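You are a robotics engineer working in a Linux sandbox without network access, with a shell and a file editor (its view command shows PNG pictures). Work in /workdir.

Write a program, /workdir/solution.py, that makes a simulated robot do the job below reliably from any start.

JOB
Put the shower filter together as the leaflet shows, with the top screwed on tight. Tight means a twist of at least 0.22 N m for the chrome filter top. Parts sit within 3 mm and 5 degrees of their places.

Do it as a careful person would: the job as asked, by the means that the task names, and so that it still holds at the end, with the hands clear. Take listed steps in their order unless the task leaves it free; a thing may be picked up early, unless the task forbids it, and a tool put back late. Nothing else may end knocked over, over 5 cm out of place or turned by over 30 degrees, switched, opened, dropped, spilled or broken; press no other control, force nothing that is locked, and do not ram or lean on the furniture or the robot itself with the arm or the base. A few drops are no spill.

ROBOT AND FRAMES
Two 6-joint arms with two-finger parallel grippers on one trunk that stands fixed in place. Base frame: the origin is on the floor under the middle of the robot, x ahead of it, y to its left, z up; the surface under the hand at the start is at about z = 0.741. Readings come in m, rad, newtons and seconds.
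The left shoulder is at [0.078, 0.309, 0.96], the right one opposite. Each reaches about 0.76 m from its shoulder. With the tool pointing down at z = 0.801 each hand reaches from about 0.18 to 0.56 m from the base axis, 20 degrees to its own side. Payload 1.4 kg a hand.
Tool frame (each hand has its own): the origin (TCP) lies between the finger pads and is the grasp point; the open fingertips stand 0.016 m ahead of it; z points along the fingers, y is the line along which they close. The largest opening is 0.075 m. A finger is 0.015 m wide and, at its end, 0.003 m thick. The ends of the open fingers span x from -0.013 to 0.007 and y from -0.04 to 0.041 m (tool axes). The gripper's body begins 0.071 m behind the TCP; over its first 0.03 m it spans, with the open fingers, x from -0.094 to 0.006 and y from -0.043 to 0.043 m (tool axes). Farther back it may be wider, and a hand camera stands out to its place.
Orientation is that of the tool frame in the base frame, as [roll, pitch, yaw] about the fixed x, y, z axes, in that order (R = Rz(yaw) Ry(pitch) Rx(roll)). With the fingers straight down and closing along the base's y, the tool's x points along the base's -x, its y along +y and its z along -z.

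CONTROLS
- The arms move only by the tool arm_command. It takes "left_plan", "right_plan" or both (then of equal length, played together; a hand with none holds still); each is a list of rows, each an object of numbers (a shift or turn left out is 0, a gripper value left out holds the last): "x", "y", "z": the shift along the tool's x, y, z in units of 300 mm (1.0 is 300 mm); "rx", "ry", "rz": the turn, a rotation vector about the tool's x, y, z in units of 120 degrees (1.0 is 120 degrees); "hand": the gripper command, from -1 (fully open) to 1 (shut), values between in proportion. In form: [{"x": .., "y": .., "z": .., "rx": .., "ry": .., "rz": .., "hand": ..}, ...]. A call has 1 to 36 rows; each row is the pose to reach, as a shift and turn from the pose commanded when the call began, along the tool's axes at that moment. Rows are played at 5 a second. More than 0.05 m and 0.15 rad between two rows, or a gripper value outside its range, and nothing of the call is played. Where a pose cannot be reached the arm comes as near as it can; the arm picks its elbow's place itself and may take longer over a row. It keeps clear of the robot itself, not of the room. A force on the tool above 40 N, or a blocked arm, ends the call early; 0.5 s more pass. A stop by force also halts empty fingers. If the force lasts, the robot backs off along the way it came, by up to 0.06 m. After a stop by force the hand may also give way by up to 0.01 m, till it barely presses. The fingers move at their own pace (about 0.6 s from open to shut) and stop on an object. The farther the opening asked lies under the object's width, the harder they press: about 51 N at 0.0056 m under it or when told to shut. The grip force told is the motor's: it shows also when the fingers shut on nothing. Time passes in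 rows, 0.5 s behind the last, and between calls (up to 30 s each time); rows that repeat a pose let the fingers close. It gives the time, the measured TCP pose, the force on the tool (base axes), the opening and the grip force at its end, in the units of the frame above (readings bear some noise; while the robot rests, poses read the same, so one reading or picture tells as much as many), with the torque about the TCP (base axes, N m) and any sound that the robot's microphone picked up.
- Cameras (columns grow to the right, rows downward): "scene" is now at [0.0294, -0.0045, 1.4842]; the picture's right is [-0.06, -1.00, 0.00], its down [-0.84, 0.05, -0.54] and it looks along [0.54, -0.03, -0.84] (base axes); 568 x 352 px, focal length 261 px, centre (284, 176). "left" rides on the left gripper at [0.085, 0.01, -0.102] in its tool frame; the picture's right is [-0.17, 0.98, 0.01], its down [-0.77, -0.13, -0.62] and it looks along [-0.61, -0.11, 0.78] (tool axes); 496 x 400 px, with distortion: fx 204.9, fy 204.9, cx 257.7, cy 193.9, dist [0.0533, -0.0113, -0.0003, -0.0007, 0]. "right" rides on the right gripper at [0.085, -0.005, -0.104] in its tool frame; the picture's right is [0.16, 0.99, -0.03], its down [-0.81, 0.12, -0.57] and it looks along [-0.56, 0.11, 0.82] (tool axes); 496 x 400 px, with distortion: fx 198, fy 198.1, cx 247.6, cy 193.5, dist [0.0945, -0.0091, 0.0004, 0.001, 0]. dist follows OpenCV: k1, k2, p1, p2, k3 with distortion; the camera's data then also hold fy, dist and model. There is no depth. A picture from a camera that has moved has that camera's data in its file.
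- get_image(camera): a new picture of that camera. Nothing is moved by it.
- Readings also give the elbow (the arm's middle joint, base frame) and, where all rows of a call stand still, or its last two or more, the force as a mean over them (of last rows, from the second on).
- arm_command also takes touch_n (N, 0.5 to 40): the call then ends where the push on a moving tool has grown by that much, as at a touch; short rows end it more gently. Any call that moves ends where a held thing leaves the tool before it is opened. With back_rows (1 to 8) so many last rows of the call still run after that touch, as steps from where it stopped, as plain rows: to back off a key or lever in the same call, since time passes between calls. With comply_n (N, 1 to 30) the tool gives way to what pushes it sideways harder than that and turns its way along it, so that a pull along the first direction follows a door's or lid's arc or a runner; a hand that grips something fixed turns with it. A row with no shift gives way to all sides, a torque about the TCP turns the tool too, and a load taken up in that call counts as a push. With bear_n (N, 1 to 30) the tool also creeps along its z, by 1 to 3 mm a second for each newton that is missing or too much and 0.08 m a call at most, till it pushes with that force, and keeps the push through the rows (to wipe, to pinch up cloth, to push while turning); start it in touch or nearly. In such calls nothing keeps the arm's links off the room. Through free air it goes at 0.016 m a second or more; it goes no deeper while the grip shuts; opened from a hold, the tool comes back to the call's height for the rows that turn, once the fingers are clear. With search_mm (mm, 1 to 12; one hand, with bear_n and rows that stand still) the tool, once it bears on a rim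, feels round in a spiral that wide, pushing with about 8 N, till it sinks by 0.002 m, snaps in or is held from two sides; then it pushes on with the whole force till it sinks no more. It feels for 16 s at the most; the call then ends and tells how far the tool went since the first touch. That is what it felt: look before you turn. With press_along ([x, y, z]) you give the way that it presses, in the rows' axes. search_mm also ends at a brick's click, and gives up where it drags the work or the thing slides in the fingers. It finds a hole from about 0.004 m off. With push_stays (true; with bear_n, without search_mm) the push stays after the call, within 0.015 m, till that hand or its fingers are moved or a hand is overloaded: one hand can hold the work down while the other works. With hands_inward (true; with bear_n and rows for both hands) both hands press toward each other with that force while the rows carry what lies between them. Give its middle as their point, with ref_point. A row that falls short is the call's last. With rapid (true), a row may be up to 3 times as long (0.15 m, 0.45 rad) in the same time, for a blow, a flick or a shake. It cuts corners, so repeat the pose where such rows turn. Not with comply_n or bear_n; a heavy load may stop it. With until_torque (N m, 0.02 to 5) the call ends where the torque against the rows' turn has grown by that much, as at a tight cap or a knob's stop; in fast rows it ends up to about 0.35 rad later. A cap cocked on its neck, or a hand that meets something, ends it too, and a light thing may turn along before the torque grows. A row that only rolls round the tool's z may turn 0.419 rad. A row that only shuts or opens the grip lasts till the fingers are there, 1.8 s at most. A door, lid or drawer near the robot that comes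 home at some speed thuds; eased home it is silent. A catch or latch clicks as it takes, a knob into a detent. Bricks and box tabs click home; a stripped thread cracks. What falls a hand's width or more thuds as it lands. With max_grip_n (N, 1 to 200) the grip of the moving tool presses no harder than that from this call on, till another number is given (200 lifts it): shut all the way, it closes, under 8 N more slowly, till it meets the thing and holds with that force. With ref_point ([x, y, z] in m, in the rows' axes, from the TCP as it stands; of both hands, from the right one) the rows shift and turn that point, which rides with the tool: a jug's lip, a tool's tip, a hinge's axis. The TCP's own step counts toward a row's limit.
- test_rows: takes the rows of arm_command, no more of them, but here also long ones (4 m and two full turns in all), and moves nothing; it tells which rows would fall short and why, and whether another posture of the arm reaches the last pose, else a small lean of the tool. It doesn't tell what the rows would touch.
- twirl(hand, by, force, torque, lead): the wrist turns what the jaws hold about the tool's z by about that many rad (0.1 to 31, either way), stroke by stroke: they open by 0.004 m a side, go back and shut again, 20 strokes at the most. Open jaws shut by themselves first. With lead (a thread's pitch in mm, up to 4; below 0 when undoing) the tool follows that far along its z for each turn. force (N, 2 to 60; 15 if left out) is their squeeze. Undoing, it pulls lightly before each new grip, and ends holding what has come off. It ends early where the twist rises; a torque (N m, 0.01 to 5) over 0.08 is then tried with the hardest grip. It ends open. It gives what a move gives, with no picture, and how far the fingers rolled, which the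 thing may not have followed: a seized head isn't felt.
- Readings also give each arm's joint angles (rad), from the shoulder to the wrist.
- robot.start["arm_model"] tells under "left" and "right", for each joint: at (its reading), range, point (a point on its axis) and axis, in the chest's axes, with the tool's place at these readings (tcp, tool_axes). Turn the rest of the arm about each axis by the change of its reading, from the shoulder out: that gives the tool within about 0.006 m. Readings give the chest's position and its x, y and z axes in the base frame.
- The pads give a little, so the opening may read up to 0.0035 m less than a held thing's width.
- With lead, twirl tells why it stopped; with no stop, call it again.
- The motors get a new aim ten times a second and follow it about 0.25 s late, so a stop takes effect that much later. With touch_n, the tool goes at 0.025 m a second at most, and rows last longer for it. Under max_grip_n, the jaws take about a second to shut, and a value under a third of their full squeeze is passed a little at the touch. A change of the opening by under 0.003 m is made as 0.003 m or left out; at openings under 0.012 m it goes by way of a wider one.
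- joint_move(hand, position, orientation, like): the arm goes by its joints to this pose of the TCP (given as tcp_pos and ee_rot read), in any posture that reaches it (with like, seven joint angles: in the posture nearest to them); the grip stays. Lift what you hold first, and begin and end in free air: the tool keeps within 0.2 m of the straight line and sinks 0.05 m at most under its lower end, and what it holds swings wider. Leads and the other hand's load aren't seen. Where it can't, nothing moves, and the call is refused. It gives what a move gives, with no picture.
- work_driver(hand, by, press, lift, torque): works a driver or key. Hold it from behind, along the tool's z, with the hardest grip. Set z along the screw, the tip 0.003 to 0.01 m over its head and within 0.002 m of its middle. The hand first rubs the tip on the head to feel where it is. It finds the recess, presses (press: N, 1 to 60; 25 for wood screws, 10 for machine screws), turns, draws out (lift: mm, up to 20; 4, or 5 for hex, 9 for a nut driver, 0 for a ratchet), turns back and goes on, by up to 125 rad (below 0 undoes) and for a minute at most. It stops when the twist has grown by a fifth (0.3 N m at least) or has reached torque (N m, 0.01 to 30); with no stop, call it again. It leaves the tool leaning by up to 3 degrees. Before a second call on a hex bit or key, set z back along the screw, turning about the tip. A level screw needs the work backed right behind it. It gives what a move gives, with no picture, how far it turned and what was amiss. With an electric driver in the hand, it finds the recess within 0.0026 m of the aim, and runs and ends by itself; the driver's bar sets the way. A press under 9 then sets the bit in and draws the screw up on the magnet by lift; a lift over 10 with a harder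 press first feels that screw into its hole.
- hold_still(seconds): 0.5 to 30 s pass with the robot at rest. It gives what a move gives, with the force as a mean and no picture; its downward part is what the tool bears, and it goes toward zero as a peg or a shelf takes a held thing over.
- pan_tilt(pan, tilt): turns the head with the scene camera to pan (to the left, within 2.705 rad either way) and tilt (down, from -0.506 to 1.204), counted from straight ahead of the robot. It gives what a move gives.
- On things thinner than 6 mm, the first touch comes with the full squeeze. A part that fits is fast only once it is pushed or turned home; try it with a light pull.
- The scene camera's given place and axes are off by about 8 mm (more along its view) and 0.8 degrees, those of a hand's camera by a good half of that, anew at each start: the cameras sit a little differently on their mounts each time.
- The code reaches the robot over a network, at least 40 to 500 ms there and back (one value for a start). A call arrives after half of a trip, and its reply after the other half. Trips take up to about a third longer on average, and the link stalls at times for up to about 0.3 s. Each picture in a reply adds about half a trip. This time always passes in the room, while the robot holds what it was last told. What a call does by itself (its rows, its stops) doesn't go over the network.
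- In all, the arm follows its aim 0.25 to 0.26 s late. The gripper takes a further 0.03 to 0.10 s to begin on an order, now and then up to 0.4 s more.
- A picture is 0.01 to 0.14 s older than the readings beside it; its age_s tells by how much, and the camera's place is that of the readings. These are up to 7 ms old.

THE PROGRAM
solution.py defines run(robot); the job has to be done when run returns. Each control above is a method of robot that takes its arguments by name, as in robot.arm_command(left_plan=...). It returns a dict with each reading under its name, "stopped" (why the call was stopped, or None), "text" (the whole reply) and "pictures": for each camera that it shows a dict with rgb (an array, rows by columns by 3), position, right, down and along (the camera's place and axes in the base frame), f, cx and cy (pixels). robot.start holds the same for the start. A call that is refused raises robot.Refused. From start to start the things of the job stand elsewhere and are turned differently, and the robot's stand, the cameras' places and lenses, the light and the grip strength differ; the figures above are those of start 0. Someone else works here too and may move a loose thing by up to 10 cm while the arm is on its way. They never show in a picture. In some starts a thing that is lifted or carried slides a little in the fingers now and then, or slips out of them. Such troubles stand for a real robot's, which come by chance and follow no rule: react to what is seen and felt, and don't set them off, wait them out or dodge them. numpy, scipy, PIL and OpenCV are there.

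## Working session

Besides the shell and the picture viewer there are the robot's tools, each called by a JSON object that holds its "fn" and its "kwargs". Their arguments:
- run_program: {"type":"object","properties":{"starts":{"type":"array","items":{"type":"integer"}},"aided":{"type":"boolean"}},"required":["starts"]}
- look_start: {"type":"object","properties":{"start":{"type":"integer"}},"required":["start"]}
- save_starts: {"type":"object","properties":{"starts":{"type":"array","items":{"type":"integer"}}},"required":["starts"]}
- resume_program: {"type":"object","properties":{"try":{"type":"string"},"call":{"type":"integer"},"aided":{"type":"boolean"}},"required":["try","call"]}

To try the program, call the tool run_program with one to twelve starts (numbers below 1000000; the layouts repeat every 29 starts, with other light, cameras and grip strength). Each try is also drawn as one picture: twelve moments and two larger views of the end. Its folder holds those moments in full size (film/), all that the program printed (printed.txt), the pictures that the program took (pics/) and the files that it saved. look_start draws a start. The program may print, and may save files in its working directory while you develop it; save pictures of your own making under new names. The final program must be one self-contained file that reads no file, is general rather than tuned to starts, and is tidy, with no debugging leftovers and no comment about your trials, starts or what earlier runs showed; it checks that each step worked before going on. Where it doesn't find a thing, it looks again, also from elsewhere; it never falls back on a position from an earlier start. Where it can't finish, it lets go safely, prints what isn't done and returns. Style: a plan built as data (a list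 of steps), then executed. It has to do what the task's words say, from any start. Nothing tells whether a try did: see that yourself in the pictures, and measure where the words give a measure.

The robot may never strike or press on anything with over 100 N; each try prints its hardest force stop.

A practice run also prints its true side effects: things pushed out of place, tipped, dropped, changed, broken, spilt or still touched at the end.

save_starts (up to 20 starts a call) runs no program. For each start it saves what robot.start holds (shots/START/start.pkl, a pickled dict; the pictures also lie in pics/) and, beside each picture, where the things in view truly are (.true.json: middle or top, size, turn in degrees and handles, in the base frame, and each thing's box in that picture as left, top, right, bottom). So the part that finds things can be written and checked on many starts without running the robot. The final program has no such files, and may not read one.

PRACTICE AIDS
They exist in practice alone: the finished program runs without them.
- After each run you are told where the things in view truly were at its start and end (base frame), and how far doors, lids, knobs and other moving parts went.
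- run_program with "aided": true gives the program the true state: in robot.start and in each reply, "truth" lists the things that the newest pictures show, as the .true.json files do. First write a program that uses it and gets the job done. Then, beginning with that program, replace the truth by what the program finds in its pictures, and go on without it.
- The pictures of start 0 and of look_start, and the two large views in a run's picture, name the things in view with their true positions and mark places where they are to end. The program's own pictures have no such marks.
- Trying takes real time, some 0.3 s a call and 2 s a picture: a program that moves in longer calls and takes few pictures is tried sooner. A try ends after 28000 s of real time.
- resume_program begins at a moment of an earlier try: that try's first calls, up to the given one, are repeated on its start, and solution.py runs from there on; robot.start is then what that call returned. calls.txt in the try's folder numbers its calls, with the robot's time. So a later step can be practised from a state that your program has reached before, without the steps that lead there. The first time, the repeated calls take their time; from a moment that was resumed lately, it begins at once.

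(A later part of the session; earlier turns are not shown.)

```bash
cd /workdir && ls -la . dev view runs && cat dev/base.py && cat dev/vis0.py
```

```text
.:
total 40
drwxr-xr-x  8 agent agent 4096 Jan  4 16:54 .
drwxr-xr-x 22 root  root  4096 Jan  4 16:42 ..
drwxr-xr-x  2 agent agent 4096 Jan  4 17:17 dev
drwxr-xr-x  2 agent agent 4096 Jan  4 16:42 pics
drwxr-xr-x  7 agent agent 4096 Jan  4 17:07 runs
drwxr-xr-x 31 agent agent 4096 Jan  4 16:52 shots
-rw-r--r--  1 agent agent 4845 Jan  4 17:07 solution.py
drwxr-xr-x  3 agent agent 4096 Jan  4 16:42 start0
drwxr-xr-x  2 agent agent 4096 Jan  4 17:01 view

dev:
total 752232
drwxr-xr-x 2 agent agent      4096 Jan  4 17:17 .
drwxr-xr-x 8 agent agent      4096 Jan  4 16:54 ..
-rw-r--r-- 1 agent agent      2851 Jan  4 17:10 ba.py
-rw-r--r-- 1 agent agent      4478 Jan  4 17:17 ba2.py
-rw-r--r-- 1 agent agent      4920 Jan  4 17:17 ba3.py
-rw-r--r-- 1 agent agent      2966 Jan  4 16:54 base.py
-rw-r--r-- 1 agent agent 190164182 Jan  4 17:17 cal_006_start1.pkl
-rw-r--r-- 1 agent agent 194926952 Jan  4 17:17 cal_006_start6.pkl
-rw-r--r-- 1 agent agent      3562 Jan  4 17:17 dims.py
-rw-r--r-- 1 agent agent      1196 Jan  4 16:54 e1.py
-rw-r--r-- 1 agent agent       777 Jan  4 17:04 e2.py
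-rw-r--r-- 1 agent agent      1879 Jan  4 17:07 e3.py
-rw-r--r-- 1 agent agent      1967 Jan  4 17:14 fing.py
-rw-r--r-- 1 agent agent      2367 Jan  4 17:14 fing2.py
-rw-r--r-- 1 agent agent      3160 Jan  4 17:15 fing3.py
-rw-r--r-- 1 agent agent 190167036 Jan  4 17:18 free_006_start1.pkl
-rw-r--r-- 1 agent agent 194929935 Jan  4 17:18 free_006_start6.pkl
-rw-r--r-- 1 agent agent       925 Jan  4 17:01 mont.py
-rw-r--r-- 1 agent agent       756 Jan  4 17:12 sizes.py
-rw-r--r-- 1 agent agent       796 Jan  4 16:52 survey.py
-rw-r--r-- 1 agent agent      5823 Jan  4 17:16 vis0.py

runs:
total 28
drwxr-xr-x 7 agent agent 4096 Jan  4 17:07 .
drwxr-xr-x 8 agent agent 4096 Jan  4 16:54 ..
drwxr-xr-x 3 agent agent 4096 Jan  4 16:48 002_start1
drwxr-xr-x 4 agent agent 4096 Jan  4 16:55 004_start6
drwxr-xr-x 4 agent agent 4096 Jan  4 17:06 005_start6
drwxr-xr-x 4 agent agent 4096 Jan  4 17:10 006_start1
drwxr-xr-x 4 agent agent 4096 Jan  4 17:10 006_start6

view:
total 18372
drwxr-xr-x 2 agent agent    4096 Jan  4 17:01 .
drwxr-xr-x 8 agent agent    4096 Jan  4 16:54 ..
-rw-r--r-- 1 agent agent 3085511 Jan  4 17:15 a.png
-rw-r--r-- 1 agent agent 2863973 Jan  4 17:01 b.png
-rw-r--r-- 1 agent agent 3621888 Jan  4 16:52 m0.png
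-rw-r--r-- 1 agent agent 3524387 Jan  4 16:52 m1.png
-rw-r--r-- 1 agent agent 1560930 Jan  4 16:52 m2.png
-rw-r--r-- 1 agent agent 2295214 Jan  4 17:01 z.png
-rw-r--r-- 1 agent agent 1833342 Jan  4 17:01 z2.png
import numpy as np, cv2, pickle, time
from scipy.spatial.transform import Rotation as Rot
np.set_printoptions(precision=4, suppress=True, linewidth=160)
def rotv(v): return Rot.from_rotvec(v).as_matrix()
def logr(R): return Rot.from_matrix(R).as_rotvec()
DOWN=np.diag([-1.,1,-1])
def tool_R(yaw, lean=0.0, side=0.0):
    return rotv([0,0,yaw])@rotv([0,-lean,0])@rotv([side,0,0])@DOWN
class Kin:
    def __init__(s,start,hand):
        m=start['arm_model'][hand]; k=[0,1,3,4,5,6]
        s.q0=np.array(m['at'])[k]; s.rng=np.array(m['range'])[k]
        c=np.array(start['chest position'])
        s.pt=np.array(m['point'])[k]+c; a=np.array(m['axis'])[k]; s.ax=a/np.linalg.norm(a,axis=1)[:,None]
        s.p0=np.array(m['tcp'])+c; u,_,v=np.linalg.svd(np.array(m['tool_axes']).T); s.R0=u@v
    def fk(s,q,jac=False):
        R=np.eye(3);t=np.zeros(3);A=[];P=[]
        for i in range(6):
            A.append(R@s.ax[i]);P.append(R@s.pt[i]+t)
            Ri=cv2.Rodrigues(s.ax[i]*(q[i]-s.q0[i]))[0]
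            t=t+R@(s.pt[i]-Ri@s.pt[i]);R=R@Ri
        p=R@s.p0+t;R=R@s.R0
        if jac:
            A=np.array(A);P=np.array(P)
            return p,R,np.vstack([np.cross(A,p-P).T,A.T])
        return p,R
    def ik(s,p,R,q=None):
        q=s.q0.copy() if q is None else np.array(q,float)
        for _ in range(80):
            pp,RR,J=s.fk(q,True);e=np.r_[p-pp,0.2*logr(R@RR.T)]
            if np.linalg.norm(e)<1e-5:break
            J=J*np.r_[1,1,1,.2,.2,.2][:,None]
            d=np.linalg.solve(J.T@J+1e-4*np.eye(6),J.T@e)
            d*=min(1,0.4/np.abs(d).max());q=np.clip(q+d,s.rng[:,0],s.rng[:,1])
        return q,np.linalg.norm(e)
class Arm:
    def __init__(s,robot,hand):
        s.robot=robot;s.hand=hand;s.kin=Kin(robot.start,hand) if 'arm_model' in robot.start else None;s.take(robot.start);s.cp=s.p.copy();s.cR=s.R.copy()
    def take(s,r):
        h=s.hand;s.r=r
        s.p=np.array(r[h+'_tcp_pos']);s.R=Rot.from_euler('xyz',r[h+'_ee_rot']).as_matrix()
        s.f=np.array(r[h+'_wrist_force']);s.tq=np.array(r[h+'_torque']);s.open=r[h+'_opening'];s.q=np.array(r[h+'_joint angles'])[[0,1,3,4,5,6]]
    def row(s,p,R,g=None):
        d=s.cR.T@(p-s.cp)/0.3;w=logr(s.cR.T@R)/np.radians(120)
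        r=dict(zip(['x','y','z','rx','ry','rz'],map(float,np.r_[d,w])))
        if g is not None:r['hand']=float(g)
        return r
    def move(s,p=None,R=None,g=None,step=0.03,hold=0,**kw):
        p=s.cp if p is None else np.array(p,float);R=s.cR if R is None else R
        w=logr(s.cR.T@R);n=int(max(1,np.ceil(np.linalg.norm(p-s.cp)/step),np.ceil(np.linalg.norm(w)/0.12)))
        rows=[s.row(s.cp+(p-s.cp)*min(k,n)/n,s.cR@rotv(w*min(k,n)/n),g) for k in range(1,n+1+hold)]
        r=s.robot.arm_command(**{s.hand+'_plan':rows},**kw);s.take(r);s.cp=p.copy();s.cR=R.copy()
        print(s.hand,'t',r['clock'],'cmd',p,'err',(s.p-p)*1000,'rot',np.degrees(logr(s.R@R.T)).round(2),'f',s.f,'open',s.open,r['stopped'],list(r.get('pictures',{})))
        return r
import sys; sys.path.insert(0,'dev')
from base import *
def unit(v): return v/np.maximum(np.linalg.norm(v,axis=-1,keepdims=True),1e-12)
class Picture:
    def __init__(s,d):
        s.rgb=np.asarray(d['rgb']);s.img=cv2.GaussianBlur(s.rgb.astype(np.float32),(0,0),0.6)
        s.f=np.array([d['f'],d.get('fy',d['f'])]);s.c=np.array([d['cx'],d['cy']])-CSHIFT;s.dist=np.array(d.get('dist',np.zeros(5)),float)
        u,_,v=np.linalg.svd(np.array([d['right'],d['down'],d['along']]).T);s.R=u@v;s.p=np.array(d['position'],float)
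    def pixels(s,X):
        xy=X[...,:2]/np.maximum(X[...,2:],1e-3);xy=np.clip(xy,-1.6,1.6);x,y=xy[...,0],xy[...,1];r=x*x+y*y;k1,k2,p1,p2,k3=s.dist
        g=1+r*(k1+r*(k2+r*k3))
        return np.stack([x*g+2*p1*x*y+p2*(r+2*x*x),y*g+p1*(r+2*y*y)+2*p2*x*y],-1)*s.f+s.c
    def project(s,X): return s.pixels((X-s.p)@s.R)
    def inside(s,px,m=3):
        h,w=s.rgb.shape[:2];return (px[...,0]>m)&(px[...,0]<w-1-m)&(px[...,1]>m)&(px[...,1]<h-1-m)
CSHIFT=0.5
def sample(img,px):
    sh=px.shape[:-1];m=px.reshape(-1,sh[-1],2).astype(np.float32)
    return cv2.remap(img,m,None,cv2.INTER_LINEAR,borderMode=cv2.BORDER_REPLICATE).reshape(sh+(-1,))
def find_edges(pic,px,n,reach,sign=None,sat=6.):
    d=np.arange(-np.ceil(2*reach)-1,np.ceil(2*reach)+1.01,0.5);t=n[:,::-1]*[1,-1]
    line=px[:,None]+d[None,:,None]*n[:,None]
    prof=sum(sample(pic.img,line+k*t[:,None]) for k in (-1,0,1))/3
    g=prof[:,2:]-prof[:,:-2];d=d[1:-1]
    m=np.sqrt((g*g).mean(-1)) if sign is None else np.maximum(g@sign,0)
    a,b,c=m[:,:-2],m[:,1:-1],m[:,2:]
    off=d[1:-1]+0.25*(c-a)/np.maximum(2*b-a-c,1e-6)
    sc=np.where((b>=a)&(b>c),np.sqrt(b)*np.exp(-0.5*(d[1:-1]/reach)**2),0);k=sc.argmax(1);i=np.arange(len(k))
    ok=sc[i,k]>0;b=b[i,k]
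    return np.where(ok,off[i,k],0),ok*b*b/(b*b+sat*sat)
def normals(pic,X,T):
    px=pic.pixels(X);t=unit(pic.pixels(X+1e-4*T)-px);return px,t[:,::-1]*[1,-1]
UP=np.array([0,0,1.])
def outline(sh,base,R,s,eye,gap=0.003):
    e=R.T@(eye-base)/s*1000;P=[];T=[];I=[]
    for i,(r,z) in enumerate(sh['rings']):
        n=max(12,int(2*np.pi*r/1000/gap));a=np.arange(n)*2*np.pi/n
        P.append(np.c_[r*np.cos(a),r*np.sin(a),np.full(n,z)]);T.append(np.c_[-np.sin(a),np.cos(a),np.zeros(n)]);I+=[i]*n
    for i,(r,z0,z1) in enumerate(sh['walls']):
        n=max(2,int((z1-z0)/1000/gap))
        for sg in (1,-1):
            a=np.arctan2(e[1],e[0])+sg*np.arccos(min(1,r/np.hypot(e[0],e[1])))
            P.append(np.c_[np.full(n,r*np.cos(a)),np.full(n,r*np.sin(a)),z0+(z1-z0)*(np.arange(n)+.5)/n]);T.append(np.tile([0,0,sg],(n,1)));I+=[100+i]*n
    P=np.vstack(P);T=np.vstack(T);vis=np.ones(len(P),bool);d=e-P
    for r,z0,z1 in sh['solids']:
        t0=(z0+.3-P[:,2])/d[:,2];t1=(z1-.3-P[:,2])/d[:,2];lo=np.maximum(np.minimum(t0,t1),0);hi=np.maximum(t0,t1)
        t=np.clip(-(P[:,:2]*d[:,:2]).sum(1)/(d[:,:2]**2).sum(1),lo,hi)
        vis&=~((hi>lo)&(np.linalg.norm(P[:,:2]+t[:,None]*d[:,:2],axis=1)<r-.3))
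    return base+P[vis]@R.T*s/1000,T[vis]@R.T,np.array(I)[vis]
FV=np.array([[9.1,20.2,-49.3],[8.1,6.5,-14.1],[7.2,2.3,12.9],[7.2,0,14.2],[-4.8,0,15.1],[-21.6,0,-6.2],[-42.1,0,-38.8]])/1000
def hand_mask(pic,tp,tR,op):
    m=np.zeros(pic.rgb.shape[:2],np.uint8)
    V=np.vstack([[[.009,.027,-.064]],FV,[[-.06,0,-.07],[.009,.03,-.09]]])
    for sg in (1,-1):
        cv2.fillPoly(m,[pic.project(tp+((V+[0,op/2,0])*[1,sg,1])@tR.T).round().astype(np.int32)],1)
    B=np.array([[.009,-.06,-.062],[.009,.06,-.062],[.009,.06,-.12],[.009,-.06,-.12]])
    cv2.fillPoly(m,[pic.project(tp+B@tR.T).round().astype(np.int32)],1)
    return cv2.dilate(m,np.ones((5,5)))>0
def edge_field(pic,sat=5.):
    gx=cv2.Sobel(pic.img,cv2.CV_32F,1,0)/8;gy=cv2.Sobel(pic.img,cv2.CV_32F,0,1)/8
    xx,yy,xy=(gx*gx).mean(2),(gy*gy).mean(2),(gx*gy).mean(2)
    return np.dstack([xx-yy,2*xy])/(xx+yy+sat*sat+0.5*cv2.GaussianBlur(xx+yy,(0,0),2))[...,None]
def search(pic,sh,b,s,rad,step=0.001,mask=None):
    if not hasattr(pic,'E'):
        pic.E=edge_field(pic)
        if mask is not None: pic.E[mask]=0
    Q,T,I=outline(sh,b,np.eye(3),s,pic.p,0.004);px,n=normals(pic,(Q-pic.p)@pic.R,T@pic.R)
    g=np.arange(-rad,rad+1e-9,step);S=np.stack([*np.meshgrid(g,g),np.zeros((len(g),len(g)))],-1).reshape(-1,3)
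    e=sample(pic.E,pic.project((Q[None]+S[:,None]).astype(np.float32)));sc=(e[...,0]*(n[:,0]**2-n[:,1]**2)+e[...,1]*2*n[:,0]*n[:,1]).mean(1)
    k=sc.argmax();return b+S[k],sc[k]
def fit_rigid(pic,P,T,pivot,sig,reaches,sign=None,mask=None,sat=6.):
    x=np.zeros(6)
    for reach in reaches:
        R=rotv(x[3:]);A=(P-pivot)@R.T;W=A+pivot+x[:3]
        px,n=normals(pic,(W-pic.p)@pic.R,T@R.T@pic.R);ok=pic.inside(px)
        if mask is not None: ok&=sample(mask.astype(np.uint8),px[None])[0,:,0]==0
        off,w=find_edges(pic,px,n,reach,sign,sat);w=w*ok
        g=np.stack([((pic.project(W+1e-4*e)-px)*n).sum(1)/1e-4 for e in np.eye(3)],1);J=np.c_[g,np.cross(A,g)];dx=np.zeros(6)
        for c in (1,.6,.4,.3):
            r=off-J@dx;ww=w/(1+(r/(c*reach))**2);H=(J.T*ww)@J+np.diag(1/sig**2);dx=np.linalg.solve(H,(J.T*ww)@off-x/sig**2)
        x=x+dx
    r=off-J@dx
    return x,np.linalg.inv(H),(w*(np.abs(r)<.8)).sum()/max(ok.sum(),1),ok.mean(),r,w
def draw(pic,Ps,sc=4,size=110):
    px=np.vstack([pic.project(P) for P in Ps]);c=(px.max(0)+px.min(0))/2;half=max(25,np.ptp(px,axis=0).max()/2+8);sc=size*2/half
    M=np.array([[sc,0,size*2-sc*c[0]],[0,sc,size*2-sc*c[1]]]);im=cv2.warpAffine(pic.rgb,M,(size*4,size*4),flags=cv2.INTER_CUBIC)
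    for p in px@M[:,:2].T+M[:,2]: cv2.circle(im,tuple(np.round(p*8).astype(int)),9,(0,255,0),-1,cv2.LINE_AA,3)
    return im[::-1,::-1].copy() if pic.dist.any() else im
def grid(ims,cols,out):
    ims=list(ims)
    while len(ims)%cols: ims.append(ims[0]*0)
    cv2.imwrite(out,np.vstack([np.hstack(ims[i:i+cols]) for i in range(0,len(ims),cols)])[:,:,::-1])
```

View /workdir/start0/pics/000_scene.png

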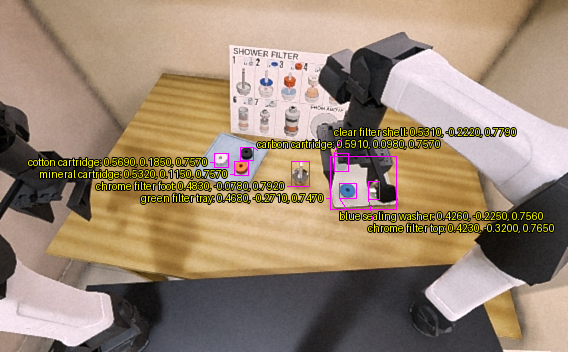

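```bash
cd /workdir && cat dev/e3.py dev/dims.py dev/ba3.py dev/fing3.py dev/mont.py; cat shots/6/pics/*scene*.true.json | head -80
```

```text
def run(robot):
    log=[];pics=[];rng=np.random.default_rng(0)
    T={t['name']:t for t in robot.start['truth']}
    for h,sg in (('right',-1),('left',1)):
        A=Arm(robot,h)
        def pic(tag):
            r=robot.get_image(camera=h);pics.append(dict(tag=tag,hand=h,pic=r['pictures'][h],truth=r['truth'],read={k:v for k,v in A.r.items() if k not in('pictures','text','truth')}))
        for g in (-1,-0.3,0.4,1):
            A.move(g=g,hold=4);pic('fing')
        A.move(g=-1,hold=3)
        p0=np.array([0.33,0.0,0.87]);R0=tool_R(-sg*0.83)
        A.move(p0+[0,0,0.04],R0,hold=2)
        lat=R0[:,1]
        for i in range(10):
            p=p0+rng.uniform(-0.002,0.002,3)*[1,1,0]
            rows=[A.row(p+[0,0,0.03]+lat*0.012,R0)]*2+[A.row(p+[0,0,0.03*k]+lat*0.012*l,R0) for k,l in((.75,.6),(.5,.2),(.25,0),(0,0),(0,0))]
            r=robot.arm_command(**{h+'_plan':rows});A.take(r);A.cp=p;A.cR=R0
            e=A.p-p
            A.move(p-[0,0,0.008],step=0.004,hold=1)
            print('REP',h,R0.T@e*1000,R0.T@(A.p-A.cp)*1000)
        A.move(p0+[0,0,0.06],R0,hold=2)
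        names=['blue sealing washer','chrome filter top','clear filter shell','chrome filter foot'] if sg<0 else ['mineral cartridge','cotton cartridge','carbon cartridge','chrome filter foot']
        n=0
        while n<22:
            c=np.array(T[names[n%4]]['centre'])
            p=np.r_[c[:2]+rng.uniform(-0.07,0.03,2)*[1,-sg],rng.uniform(0.885,0.96)]
            sh=A.kin.pt[0];yaw=np.arctan2(p[1]-sh[1],p[0]-sh[0])
            R=tool_R(yaw,rng.uniform(-0.1,0.45),rng.uniform(-.25,.25))@rotv([0,0,rng.uniform(-1,1)])
            q,e=A.kin.ik(p,R,A.q)
            if e>1e-3 or q[2]<0.5 or q[3]>1.45: continue
            A.move(p,R,hold=2);pic('cal');n+=1
        A.move([0.28,sg*0.42,0.95],tool_R(0),hold=2)
    pickle.dump((pics,{k:v for k,v in robot.start.items()}),open('log.pkl','wb'))
import sys; sys.path.insert(0,'dev')
from vis0 import *
from scipy.optimize import least_squares
CART=dict(rings=[(22.2,21.3),(6.2,21.3),(22.2,0)],walls=[(22.2,0,21.3)],solids=[(22.2,0,21.3)])
WASH=dict(rings=[(26.1,4.9),(6.2,4.9),(26.1,0)],walls=[],solids=[(26.1,0,4.9)])
INIT={('006_start6','right'):[0,1.26,.74,-1.9,-.88,4.66,0.7,-0.5,-0.6],('006_start6','left'):[0,1.49,-.61,-3.73,-.95,-1.48,5,.7,2.2],
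('006_start1','right'):[0,1.32,1.06,-.17,3.64,-4.05,-5.3,-4.1,3.1],('006_start1','left'):[0,.4,1.96,.12,1.02,-.6,1.5,1.2,4]}
SC={'006_start6':0.989,'006_start1':1.052}
for f in SC:
  pics,st=pickle.load(open(f'runs/{f}/log.pkl','rb'));s=SC[f];T={t['name']:t for t in st['truth']};out=[]
  for h in ('right','left'):
    P=[p for p in pics if p['hand']==h and p['tag']=='cal'];K=Kin(st,h);X=[]
    for p in P:
        r=p['read'];tp=np.array(r[h+'_tcp_pos']);tR=Rot.from_euler('xyz',r[h+'_ee_rot']).as_matrix();c=p['P']=Picture(p['pic'])
        p['q']=K.ik(tp,tR,np.array(r[h+'_joint angles'])[[0,1,3,4,5,6]])[0];p['tau']=K.fk(p['q'],True)[2][2,1:4]-[-.42,-.22,0]
        X.append(np.r_[tR.T@(c.p-tp),logr(tR.T@c.R)])
    X=np.mean(X,0);i0=np.array(INIT[f,h]);x=np.r_[np.radians(i0[:6]),i0[6:]/1000,np.zeros(6+12)];x0=x.copy();x0[:6]=0
    names=[n for n in T if 'washer' in n or n.endswith('cartridge')]
    def setp(x):
        for p in P:
            dq=x[:6].copy();dq[1:4]+=x[12:15]*p['tau'];tp,tR=K.fk(p['q']+dq);p['P'].R=tR@rotv(x[9:12])@rotv(X[3:]);p['P'].p=tp+tR@(X[:3]+x[6:9]);p['tool']=tp,tR
    def base(n,x): 
        k=names.index(n);t=T[n];return np.array(t['centre'])-[0,0,(0.0049 if 'washer' in n else .0213)*s/2]+x[15+3*k:18+3*k]
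    setp(x);mask=hand_mask(P[0]['P'],*P[0]['tool'],0.075)
    O=[]
    for p in P:
        for n in names:
            c=p['P'];b=base(n,x);sh=WASH if 'washer' in n else CART;hh=sh['rings'][0][1]*s/1000*UP
            px=c.project(outline(sh,b,np.eye(3),s,c.p)[0])
            if not c.inside(px).all() or mask[px[:,1].astype(int),px[:,0].astype(int)].mean()>.1: continue
            b,sc=search(c,sh,b,s,0.025,mask=mask);Q,Tn,I=outline(sh,b,np.eye(3),s,c.p)
            y,C,sup,vis,r,w=fit_rigid(c,Q,Tn,b+hh,np.r_[[.02]*3,[.01]*3],(2,1.5,1,1),mask=mask)
            if sup>.6 and vis>.9: O.append((p,n,hh,(b+hh+y[:3]-c.p)@c.R,r,I,w))
    def res(x,sig,raw=False):
        setp(x);A=np.array([(base(o[1],x)+o[2]-o[0]['P'].p)@o[0]['P'].R for o in O]);B=np.array([o[3] for o in O])
        if raw: return A,B
        return np.r_[((unit(A)-unit(B))*np.linalg.norm(A,axis=1)[:,None]).ravel()/.0004,(x-x0)/sig]
    for sag in (1e-5,.2):
        sig=np.r_[[.06]*6,[.001]*3,[.008]*3,[sag]*3,[.0003]*12]
        x=least_squares(res,x,args=(sig,),loss='soft_l1',f_scale=2,x_scale=sig).x
        A,B=res(x,sig,True);e=np.linalg.norm(unit(A)-unit(B),axis=1)*np.linalg.norm(A,axis=1)*1000
        print(f,h,len(O),np.percentile(e,[50,90,100]).round(2),np.degrees(x[:6]).round(2),(x[6:12]*1000).round(1),x[12:15],(x[15:]*1000).round(1))
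    setp(x)
    for n in names:
        k=[i for i,o in enumerate(O) if o[1]==n]
        if k:
            rt=np.linalg.norm(B[k],axis=1)/np.linalg.norm(A[k],axis=1)
            print('   ',n,len(k),'range ratio %.3f %.3f'%(np.median(rt),rt.std()),{i:float(np.round(np.median(np.concatenate([O[j][4][O[j][5]==i] for j in k]+[[0]])),2)) for i in (0,1,2,100)})
    out+=[dict(h=h,pic=p['P'],tool=p['tool'],mask=mask,q=p['q'],K=K,X=X,x0=x0,read=p['read'],obs=[(o[1],base(o[1],x*0)+o[2],o[3]) for o in O if o[0] is p]) for p in P]
  pickle.dump((out,T,s),open(f'dev/cal_{f}.pkl','wb'))
import sys; sys.path.insert(0,'dev')
from vis0 import *
from scipy.optimize import least_squares
from scipy.sparse import lil_matrix,coo_matrix,identity
from scipy.sparse.linalg import spsolve
from scipy.sparse.csgraph import connected_components
f=sys.argv[1]
P,T,s=pickle.load(open(f'dev/cal_{f}.pkl','rb'))
sift=cv2.SIFT_create(contrastThreshold=0.02,enable_precise_upscale=True)
def rays(c,uv):
    K=np.array([[c.f[0],0,c.c[0]],[0,c.f[1],c.c[1]],[0,0,1]])
    return unit(np.c_[cv2.undistortPointsIter(np.asarray(uv,float).reshape(-1,1,2),K,c.dist,None,None,(3,30,1e-9))[:,0],np.ones(len(uv))])
F=[sift.detectAndCompute(cv2.cvtColor(p['pic'].rgb,cv2.COLOR_RGB2GRAY),cv2.erode((~p['mask']).astype(np.uint8),np.ones((11,11)))) for p in P]
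UV=[np.array([k.pt for k in f[0]]) for f in F];U=[rays(p['pic'],u)@p['pic'].R.T for p,u in zip(P,UV)];off=np.cumsum([0]+[len(u) for u in U])
SZ=np.concatenate([[k.size for k in f[0]] for f in F])
E=[];bf=cv2.BFMatcher()
for i in range(len(P)):
    for j in range(i):
        t=P[i]['pic'].p-P[j]['pic'].p
        for a,b in bf.knnMatch(F[i][1],F[j][1],k=2):
            if a.distance<0.7*b.distance and a.distance<200:
                A=U[i][a.queryIdx];B=U[j][a.trainIdx]
                if abs(unit(np.cross(t,A))@B)<0.015: E.append((off[i]+a.queryIdx,off[j]+a.trainIdx))
E=np.array(E);n,lab=connected_components(coo_matrix((np.ones(len(E)),E.T),shape=(off[-1],)*2),directed=False)
cam=np.repeat(np.arange(len(P)),np.diff(off));U=np.vstack(U);UV=np.vstack(UV);X=[];O=[]
for l in np.nonzero(np.bincount(lab)>=4)[0]:
    k=np.nonzero(lab==l)[0]
    if len(set(cam[k]))<len(k) or SZ[k].mean()>8: continue
    M=np.eye(3)-U[k,:,None]*U[k,None];C=np.array([P[c]['pic'].p for c in cam[k]])
    if np.linalg.eigvalsh(M.mean(0))[0]<.005: continue
    x=np.linalg.solve(M.sum(0),np.einsum('nij,nj->i',M,C))
    if max(np.linalg.norm(P[cam[i]]['pic'].project(x)-UV[i]) for i in k)>5: continue
    O+=[(cam[i],len(X),*UV[i]) for i in k];X.append(x)
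fix={}
for i,p in enumerate(P):
    for n,w,xc in p['obs']:
        if n not in fix: fix[n]=len(X);X.append(w)
        O+=[(i,fix[n],*p['pic'].pixels(xc))]*3
O=np.array(O);X=np.array(X);X0=X.copy();ci=O[:,0].astype(int);pi=O[:,1].astype(int);print(len(X),len(O),np.bincount(ci))
hi=np.array([p['h']=='left' for p in P])[ci].astype(int);cams=[P[0]['pic'],P[-1]['pic']]
Rs=np.array([p['pic'].R for p in P]);Ps=np.array([p['pic'].p for p in P]);IN=np.zeros((2,4))
def pix(Xc,IN):
    out=np.zeros((len(Xc),2))
    for h in (0,1):
        k=hi==h;c=cams[h];r2=(Xc[k,:2]**2).sum(1)/Xc[k,2]**2;out[k]=(c.pixels(Xc[k])-c.c)*(1+IN[h,0]+IN[h,3]*r2)[:,None]+c.c+IN[h,1:3]*100
    return out

def poses(x):
    Rs=[];Ps=[]
    for p in P:
        y=x[24:] if p['h']=='left' else x[:24];K=p['K']
        if 'tau' not in p:p['tau']=K.fk(p['q'],True)[2][2,1:5]-[-.42,-.22,0,0]
        dq=y[:6].copy();dq[1:5]+=y[18:22]*p['tau'];tp,tR=K.fk(p['q']+dq);B=rotv(y[15:18]);tp=K.pt[0]+y[12:15]+B@(tp-K.pt[0]);tR=B@tR
        Rs.append(tR@rotv(y[9:12])@rotv(p['X'][3:]));Ps.append(tp+tR@(p['X'][:3]+p['x0'][6:9]+y[6:9]))
    return np.array(Rs),np.array(Ps)
e=1e-6
for name,sig in (('joints',[.06]*6+[.001]*3+[.008]*3+[e]*12),('+base',[.06]*6+[.001]*3+[.008]*3+[.02]*3+[e]*9),('+cshift',[.06]*6+[.001]*3+[.008]*3+[.02]*3+[e]*7+[.01]*2),('+baserot',[.06]*6+[.001]*3+[.008]*3+[.02]*3+[.03,.03,e]+[e]*4+[.01]*2),('+sag',[.06]*6+[.001]*3+[.008]*3+[.02]*3+[e]*3+[.1]*4+[.01]*2)):
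  sig=np.array(sig*2);N=48+len(X)*3
  if name=='joints':
    x=np.zeros(48);x=least_squares(lambda x:np.r_[(poses(x)[1]-Ps).ravel(),.2*(poses(x)[0]-Rs).ravel(),x/sig*1e-4],x,x_scale=sig,max_nfev=4).x
  x[sig<1e-5]=0
  for it in range(10):
    def pr(x,X):
        Rs,Ps=poses(x);IN=np.zeros((2,4));IN[:,1:3]=x.reshape(2,24)[:,22:];return pix(np.einsum('nij,ni->nj',Rs[ci],X[pi]-Ps[ci]),IN)
    p0=pr(x,X);r=p0-O[:,2:];w=1/np.sqrt(1+(r**2).sum(1)/(.5 if it>3 else 2)**2)
    V=np.stack([(pr(x+d*1e-6,X)-p0)/1e-6 for d in np.eye(48)]+[(pr(x,X+d*1e-6)-p0)/1e-6 for d in np.eye(3)],-1)*w[:,None,None]
    col=np.c_[np.tile(np.arange(48),(len(O),1)),48+pi[:,None]*3+np.arange(3)]
    J=coo_matrix((V.ravel(),(np.repeat(np.arange(len(O)*2),51),np.repeat(col,2,0).ravel())),shape=(len(O)*2,N)).tocsr()
    H=(J.T@J).toarray()+np.eye(N);g=J.T@(r*w[:,None]).ravel();H[:48,:48]+=np.diag(.3/sig**2);g[:48]+=.3*x/sig**2
    for k in fix.values():
        for a in range(3): j=48+k*3+a;H[j,j]+=1e6;g[j]+=1e6*(X[k,a]-X0[k,a])
    d=-np.linalg.solve(H,g);x+=d[:48];X+=d[48:].reshape(-1,3)
  print(name,np.percentile(np.linalg.norm(r,axis=1),[50,90]))
  for y in x.reshape(2,24): print('   dq',np.degrees(y[:6]).round(2),'mount',(y[6:12]*1000).round(1),'base',(y[12:18]*1000).round(1),'sag',y[18:22].round(3),y[22:]*100)
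for p,R,c in zip(P,*poses(x)):
    p['pic'].R=R;p['pic'].p=c;p['pic'].c=p['pic'].c+x.reshape(2,24)[int(p['h']=='left'),22:]*100
pickle.dump((P,T,s),open(f'dev/free_{f}.pkl','wb'))
import sys; sys.path.insert(0,'dev')
from vis0 import *
from scipy.optimize import least_squares
V0=np.array([[7,19.5,-50],[7,5,-7],[7,1.5,14.5],[7,0,14.5],[-7,0,14],[-22,0,-6],[-42,0,-38]])/1000.
NS=[12,8,2,5,8,8]
def outline(V,op):
    P=[];T=[]
    for sg in (1,-1):
        W=(V+[0,op/2,0])*[1,sg,1]+[0,0.0006,0]
        for a,b,n in zip(W[:-1],W[1:],NS):
            t=(np.arange(n)+.5)/n;P.append(a+t[:,None]*(b-a));T.append(np.tile(unit(b-a)*sg,(n,1)))
    return np.vstack(P),np.vstack(T)
D=[]
for s in range(29):
    st=pickle.load(open(f'shots/{s}/start.pkl','rb'))
    for h in ('left','right'):
        pic=Picture(st['pictures'][h]);tp=np.array(st[h+'_tcp_pos']);tR=Rot.from_euler('xyz',st[h+'_ee_rot']).as_matrix()
        D.append(dict(pic=pic,C=tR.T@pic.R,c=tR.T@(pic.p-tp),op=st[h+'_opening'],x=np.zeros(6),n=(s,h)))
sig=np.r_[[.004]*3,[.008]*3]
def cam(d,x,V):
    P,T=outline(V,d['op']);C=rotv(x[3:])@d['C'];return (P-d['c']-x[:3])@C,T@C
SG=-np.ones(3)/3
def meas(d,V,reach):
    px,n=normals(d['pic'],*cam(d,d['x'],V));off,w=find_edges(d['pic'],px,n,reach,SG);d['tgt']=px+off[:,None]*n;d['nn']=n;d['w']=w
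def res(d,x,V): return ((d['pic'].pixels(cam(d,x,V)[0])-d['tgt'])*d['nn']).sum(1)*d['w']
V=V0.copy()
free=[(0,1),(1,1),(1,2),(2,1),(2,2),(3,2),(4,0),(4,2),(5,0),(6,0)]
for it in range(6):
    for d in D:
        for reach in ((12,8,4,2) if it==0 else (1.5,)):
            meas(d,V,reach);d['x']=least_squares(lambda x:np.r_[res(d,x,V),x/sig*.5],d['x'],loss='soft_l1',f_scale=reach/4,x_scale=sig).x
    def mk(y):
        W=V.copy()
        for v,k in zip(y,free):W[k]+=v/1000
        return W
    y=least_squares(lambda y:np.concatenate([res(d,d['x'],mk(y)) for d in D]+[y*.3]),np.zeros(len(free)),loss='soft_l1',f_scale=.3).x;V=mk(y)
    X=np.array([d['x'] for d in D]);xm=X.mean(0)*[1,0,1,0,1,0];cm=np.mean([d['c'] for d in D],0)
    V=(V-cm-xm[:3])@rotv(xm[3:])+cm
    for d in D:d['x']=d['x']-xm
    print((V*1000).round(1).tolist(),X.mean(0)*1000,X.std(0)*1000,np.mean([np.abs(res(d,d['x'],V)).mean() for d in D]))
ims=[]
for d in D[:0]:
    print(d['n'],(d['c']*1000).round(1),(d['x']*1000).round(1),np.abs(res(d,d['x'],V)).mean().round(2))
for d in D[:12]:
    im=cv2.resize(d['pic'].rgb,None,fx=2,fy=2,interpolation=cv2.INTER_CUBIC)
    for p in d['pic'].pixels(cam(d,d['x'],V)[0]): cv2.circle(im,tuple(np.round((p+.5)*2-.5).astype(int)),1,(255,0,0),-1)
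    ims.append(im[300:680,200:800])
cv2.imwrite('view/a.png',np.vstack([np.hstack(ims[i:i+3]) for i in range(0,12,3)])[:,:,::-1])

for f in ('006_start6','006_start1'):
    pics,st=pickle.load(open(f'runs/{f}/log.pkl','rb'))
    for p in pics:
        if p['tag']!='fing':continue
        h=p['hand'];st=p['read'];pic=Picture(p['pic']);tp=np.array(st[h+'_tcp_pos']);tR=Rot.from_euler('xyz',st[h+'_ee_rot']).as_matrix()
        d=dict(pic=pic,C=tR.T@pic.R,c=tR.T@(pic.p-tp),op=st[h+'_opening'],x=np.zeros(6))
        for reach in (12,8,4,2,1.5):
            meas(d,V,reach);d['x']=least_squares(lambda x:np.r_[res(d,x,V),x/sig*.5],d['x'],loss='soft_l1',f_scale=reach/4,x_scale=sig).x
        print(f,h,d['op'],(d['x']*1000).round(1),np.abs(res(d,d['x'],V)).mean().round(2))
import sys,cv2,numpy as np,glob,os
# usage: mont.py out cols scale [crop x0,y0,x1,y1] files...
out,cols,sc=sys.argv[1],int(sys.argv[2]),float(sys.argv[3]);fs=sys.argv[4:]
crop=None
if ',' in fs[0]: crop=list(map(int,fs[0].split(',')));fs=fs[1:]
ims=[]
for f in fs:
    im=cv2.imread(f)
    if crop: im=im[crop[1]:crop[3],crop[0]:crop[2]]
    if f.endswith('left.png') or f.endswith('right.png'): im=im[::-1,::-1]
    im=cv2.resize(im,None,fx=sc,fy=sc,interpolation=cv2.INTER_CUBIC if sc>1 else cv2.INTER_AREA)
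    cv2.putText(im,os.path.basename(f)[:-4],(3,14),0,0.5,(0,0,0),3);cv2.putText(im,os.path.basename(f)[:-4],(3,14),0,0.5,(0,255,255),1);ims.append(im)
H=max(i.shape[0] for i in ims);W=max(i.shape[1] for i in ims)
ims=[cv2.copyMakeBorder(i,0,H-i.shape[0],0,W-i.shape[1],0) for i in ims]
while len(ims)%cols: ims.append(ims[0]*0)
cv2.imwrite(out,np.vstack([np.hstack(ims[i:i+cols]) for i in range(0,len(ims),cols)]))
{"time_s": 0.0, "things": [{"name": "chrome filter foot", "centre": [0.43, -0.014, 0.786], "size": [0.059, 0.059, 0.103], "yaw": -143.0, "tilt": 0, "foot_top_z": [0.734, 0.837], "box": [259, 184, 275, 206]}, {"name": "blue sealing washer", "centre": [0.453, -0.177, 0.751], "size": [0.052, 0.052, 0.005], "yaw": -64.0, "tilt": 0, "foot_top_z": [0.748, 0.753], "box": [304, 180, 318, 193]}, {"name": "mineral cartridge", "centre": [0.459, 0.173, 0.751], "size": [0.044, 0.044, 0.021], "yaw": -120.0, "tilt": 0, "foot_top_z": [0.741, 0.762], "box": [206, 191, 220, 205]}, {"name": "cotton cartridge", "centre": [0.544, 0.156, 0.751], "size": [0.044, 0.044, 0.021], "yaw": -134.0, "tilt": 0, "foot_top_z": [0.741, 0.762], "box": [212, 171, 225, 184]}, {"name": "carbon cartridge", "centre": [0.452, 0.103, 0.751], "size": [0.044, 0.044, 0.021], "yaw": 24.0, "tilt": 0, "foot_top_z": [0.741, 0.762], "box": [227, 190, 240, 204]}, {"name": "clear filter shell", "centre": [0.539, -0.159, 0.773], "size": [0.052, 0.052, 0.065], "yaw": -168.0, "tilt": 0, "foot_top_z": [0.741, 0.806], "box": [295, 154, 310, 175]}, {"name": "chrome filter top", "centre": [0.466, -0.271, 0.759], "size": [0.058, 0.058, 0.037], "yaw": 52.0, "tilt": 0, "foot_top_z": [0.741, 0.777], "box": [327, 173, 343, 188]}, {"name": "green filter tray", "centre": [0.5, -0.229, 0.741], "size": [0.205, 0.205, 0.014], "yaw":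 -89.0, "tilt": 0, "foot_top_z": [0.734, 0.748], "box": [290, 151, 355, 203]}, {"name": "blue cartridge tray", "centre": [0.493, 0.171, 0.741], "size": [0.205, 0.205, 0.014], "yaw": -82.0, "tilt": 0, "foot_top_z": [0.734, 0.748], "box": [184, 163, 248, 224]}]}
```

```bash
cd /workdir && ls runs/006_start6/pics | tr '\n' ' '; cat > dev/lay.py <<'E'
import json,glob,numpy as np
for s in range(29):
    T={}
    for f in glob.glob(f'shots/{s}/pics/*.true.json'):
        d=json.load(open(f))
        for t in (d if isinstance(d,list) else d.get('things',d)):
            T[t['name']]=t
    o=[]
    for n in ['foot','washer','mineral','cotton','carbon','shell','top']:
        k=[t for m,t in T.items() if n in m]
        o.append(n[:3]+' %.2f,%5.2f'%tuple(k[0]['centre'][:2]) if k else n[:3]+'     -     ')
    print('%2d'%s,' '.join(o))
E
python3 dev/lay.py
```

```text
000_left.json 000_left.png 000_right.json 000_right.png 000_scene.json 000_scene.png 002_right.json 002_right.png 004_right.json 004_right.png 007_right.json 007_right.png 009_right.json 009_right.png 042_right.json 042_right.png 044_right.json 044_right.png 047_right.json 047_right.png 049_right.json 049_right.png 052_right.json 052_right.png 054_right.json 054_right.png 057_right.json 057_right.png 059_right.json 059_right.png 061_right.json 061_right.png 064_right.json 064_right.png 067_right.json 067_right.png 069_right.json 069_right.png 072_right.json 072_right.png 074_right.json 074_right.png 077_right.json 077_right.png 079_right.json 079_right.png 081_right.json 081_right.png 084_right.json 084_right.png 087_right.json 087_right.png 089_right.json 089_right.png 092_right.json 092_right.png 094_right.json 094_right.png 098_left.json 098_left.png 100_left.json 100_left.png 102_left.json 102_left.png 105_left.json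 105_left.png 135_left.json 135_left.png 137_left.json 137_left.png 139_left.json 139_left.png 142_left.json 142_left.png 144_left.json 144_left.png 146_left.json 146_left.png 148_left.json 148_left.png 151_left.json 151_left.png 153_left.json 153_left.png 155_left.json 155_left.png 158_left.json 158_left.png 160_left.json 160_left.png 162_left.json 162_left.png 164_left.json 164_left.png 166_left.json 166_left.png 169_left.json 169_left.png 171_left.json 171_left.png 173_left.json 173_left.png 176_left.json 176_left.png 178_left.json 178_left.png 180_left.json 180_left.png 182_left.json 182_left.png  0 foo 0.48,-0.08 was 0.43,-0.23 min 0.53, 0.12 cot 0.57, 0.18 car 0.59, 0.10 she 0.53,-0.22 top 0.42,-0.32
 1 foo 0.51, 0.05 was 0.44,-0.17 min 0.45, 0.22 cot 0.48, 0.16 car 0.54, 0.20 she 0.52,-0.15 top 0.43,-0.25
 2 foo 0.41,-0.02 was 0.41,-0.21 min 0.49, 0.12 cot 0.52, 0.06 car 0.57, 0.08 she 0.47,-0.34 top 0.38,-0.29
 3 foo 0.46, 0.03 was 0.53,-0.16 min 0.43, 0.27 cot 0.52, 0.30 car 0.55, 0.23 she 0.54,-0.26 top 0.63,-0.24
 4 foo 0.44, 0.09 was 0.43,-0.03 min 0.42, 0.27 cot 0.39, 0.36 car 0.49, 0.35 she 0.50,-0.03 top 0.55,-0.10
 5 foo 0.46,-0.04 was 0.48,-0.17 min 0.49, 0.13 cot 0.57, 0.12 car 0.58, 0.19 she 0.58,-0.21 top 0.47,-0.27
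 6 foo 0.43,-0.01 was 0.45,-0.18 min 0.46, 0.17 cot 0.54, 0.16 car 0.45, 0.10 she 0.54,-0.16 top 0.47,-0.27
 7 foo 0.47, 0.03 was 0.52,-0.09 min 0.57, 0.21 cot 0.50, 0.20 car 0.55, 0.27 she 0.60,-0.20 top 0.52,-0.19
 8 foo 0.42,-0.06 was 0.46,-0.22 min 0.53, 0.20 cot 0.56, 0.10 car 0.62, 0.21 she 0.57,-0.26 top 0.44,-0.31
 9 foo 0.51, 0.12 was 0.50,-0.03 min 0.55, 0.32 cot 0.50, 0.39 car 0.50, 0.28 she 0.60, 0.00 top 0.56,-0.09
10 foo 0.42,-0.07 was 0.46,-0.21 min 0.49, 0.11 cot 0.46, 0.16 car 0.56, 0.20 she 0.55,-0.26 top 0.48,-0.32
11 foo 0.52,-0.09 was 0.55,-0.25 min 0.56, 0.17 cot 0.60, 0.12 car 0.53, 0.08 she 0.61,-0.23 top 0.56,-0.33
12 foo 0.51, 0.04 was 0.53,-0.14 min 0.54, 0.15 cot 0.51, 0.22 car 0.46, 0.12 she 0.64,-0.15 top 0.62,-0.22
13 foo 0.51,-0.08 was 0.48,-0.17 min 0.55, 0.26 cot 0.55, 0.20 car 0.65, 0.27 she 0.55,-0.19 top 0.44,-0.25
14 foo 0.47, 0.13 was 0.49,-0.08 min 0.53, 0.29 cot 0.60, 0.30 car 0.49, 0.24 she 0.58,-0.08 top 0.55,-0.17
15 foo 0.46,-0.06 was 0.47,-0.20 min 0.56, 0.12 cot 0.53, 0.21 car 0.47, 0.11 she 0.55,-0.22 top 0.50,-0.28
16 foo 0.54, 0.01 was 0.50,-0.18 min 0.56, 0.20 cot 0.46, 0.16 car 0.48, 0.25 she 0.59,-0.16 top 0.52,-0.26
17 foo 0.45,-0.02 was 0.42,-0.16 min 0.58, 0.21 cot 0.52, 0.26 car 0.55, 0.16 she 0.50,-0.16 top 0.48,-0.25
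18 foo 0.54, 0.04 was 0.48,-0.14 min 0.61, 0.20 cot 0.51, 0.16 car 0.49, 0.26 she 0.55,-0.16 top 0.43,-0.22
19 foo 0.49, 0.11 was 0.52,-0.06 min 0.47, 0.23 cot 0.47, 0.34 car 0.59, 0.25 she 0.62,-0.04 top 0.54,-0.14
20 foo 0.42, 0.07 was 0.48,-0.07 min 0.52, 0.30 cot 0.47, 0.24 car 0.45, 0.33 she 0.58,-0.13 top 0.48,-0.15
21 foo 0.49,-0.09 was 0.44,-0.20 min 0.43, 0.14 cot 0.54, 0.20 car 0.52, 0.12 she 0.52,-0.23 top 0.45,-0.30
22 foo 0.54, 0.03 was 0.49,-0.11 min 0.52, 0.22 cot 0.45, 0.21 car 0.57, 0.19 she 0.56,-0.09 top 0.49,-0.20
23 foo 0.43,-0.02 was 0.48,-0.18 min 0.49, 0.23 cot 0.52, 0.10 car 0.56, 0.18 she 0.56,-0.22 top 0.45,-0.25
24 foo 0.51,-0.12 was 0.45,-0.24 min 0.52, 0.16 cot 0.61, 0.12 car 0.62, 0.18 she 0.55,-0.24 top 0.53,-0.34
25 foo 0.50,-0.12 was 0.43,-0.21 min 0.50, 0.12 cot 0.57, 0.19 car 0.60, 0.10 she 0.51,-0.24 top 0.47,-0.30
26 foo 0.47,-0.01 was 0.47,-0.15 min 0.43, 0.15 cot 0.52, 0.22 car 0.55, 0.11 she 0.55,-0.18 top 0.47,-0.23
27 foo 0.45,-0.04 was 0.47,-0.21 min 0.63, 0.16 cot 0.52, 0.10 car 0.52, 0.16 she 0.55,-0.21 top 0.54,-0.30
28 foo 0.50,-0.13 was 0.42,-0.25 min 0.60, 0.05 cot 0.59, 0.12 car 0.49, 0.01 she 0.50,-0.25 top 0.52,-0.35
```

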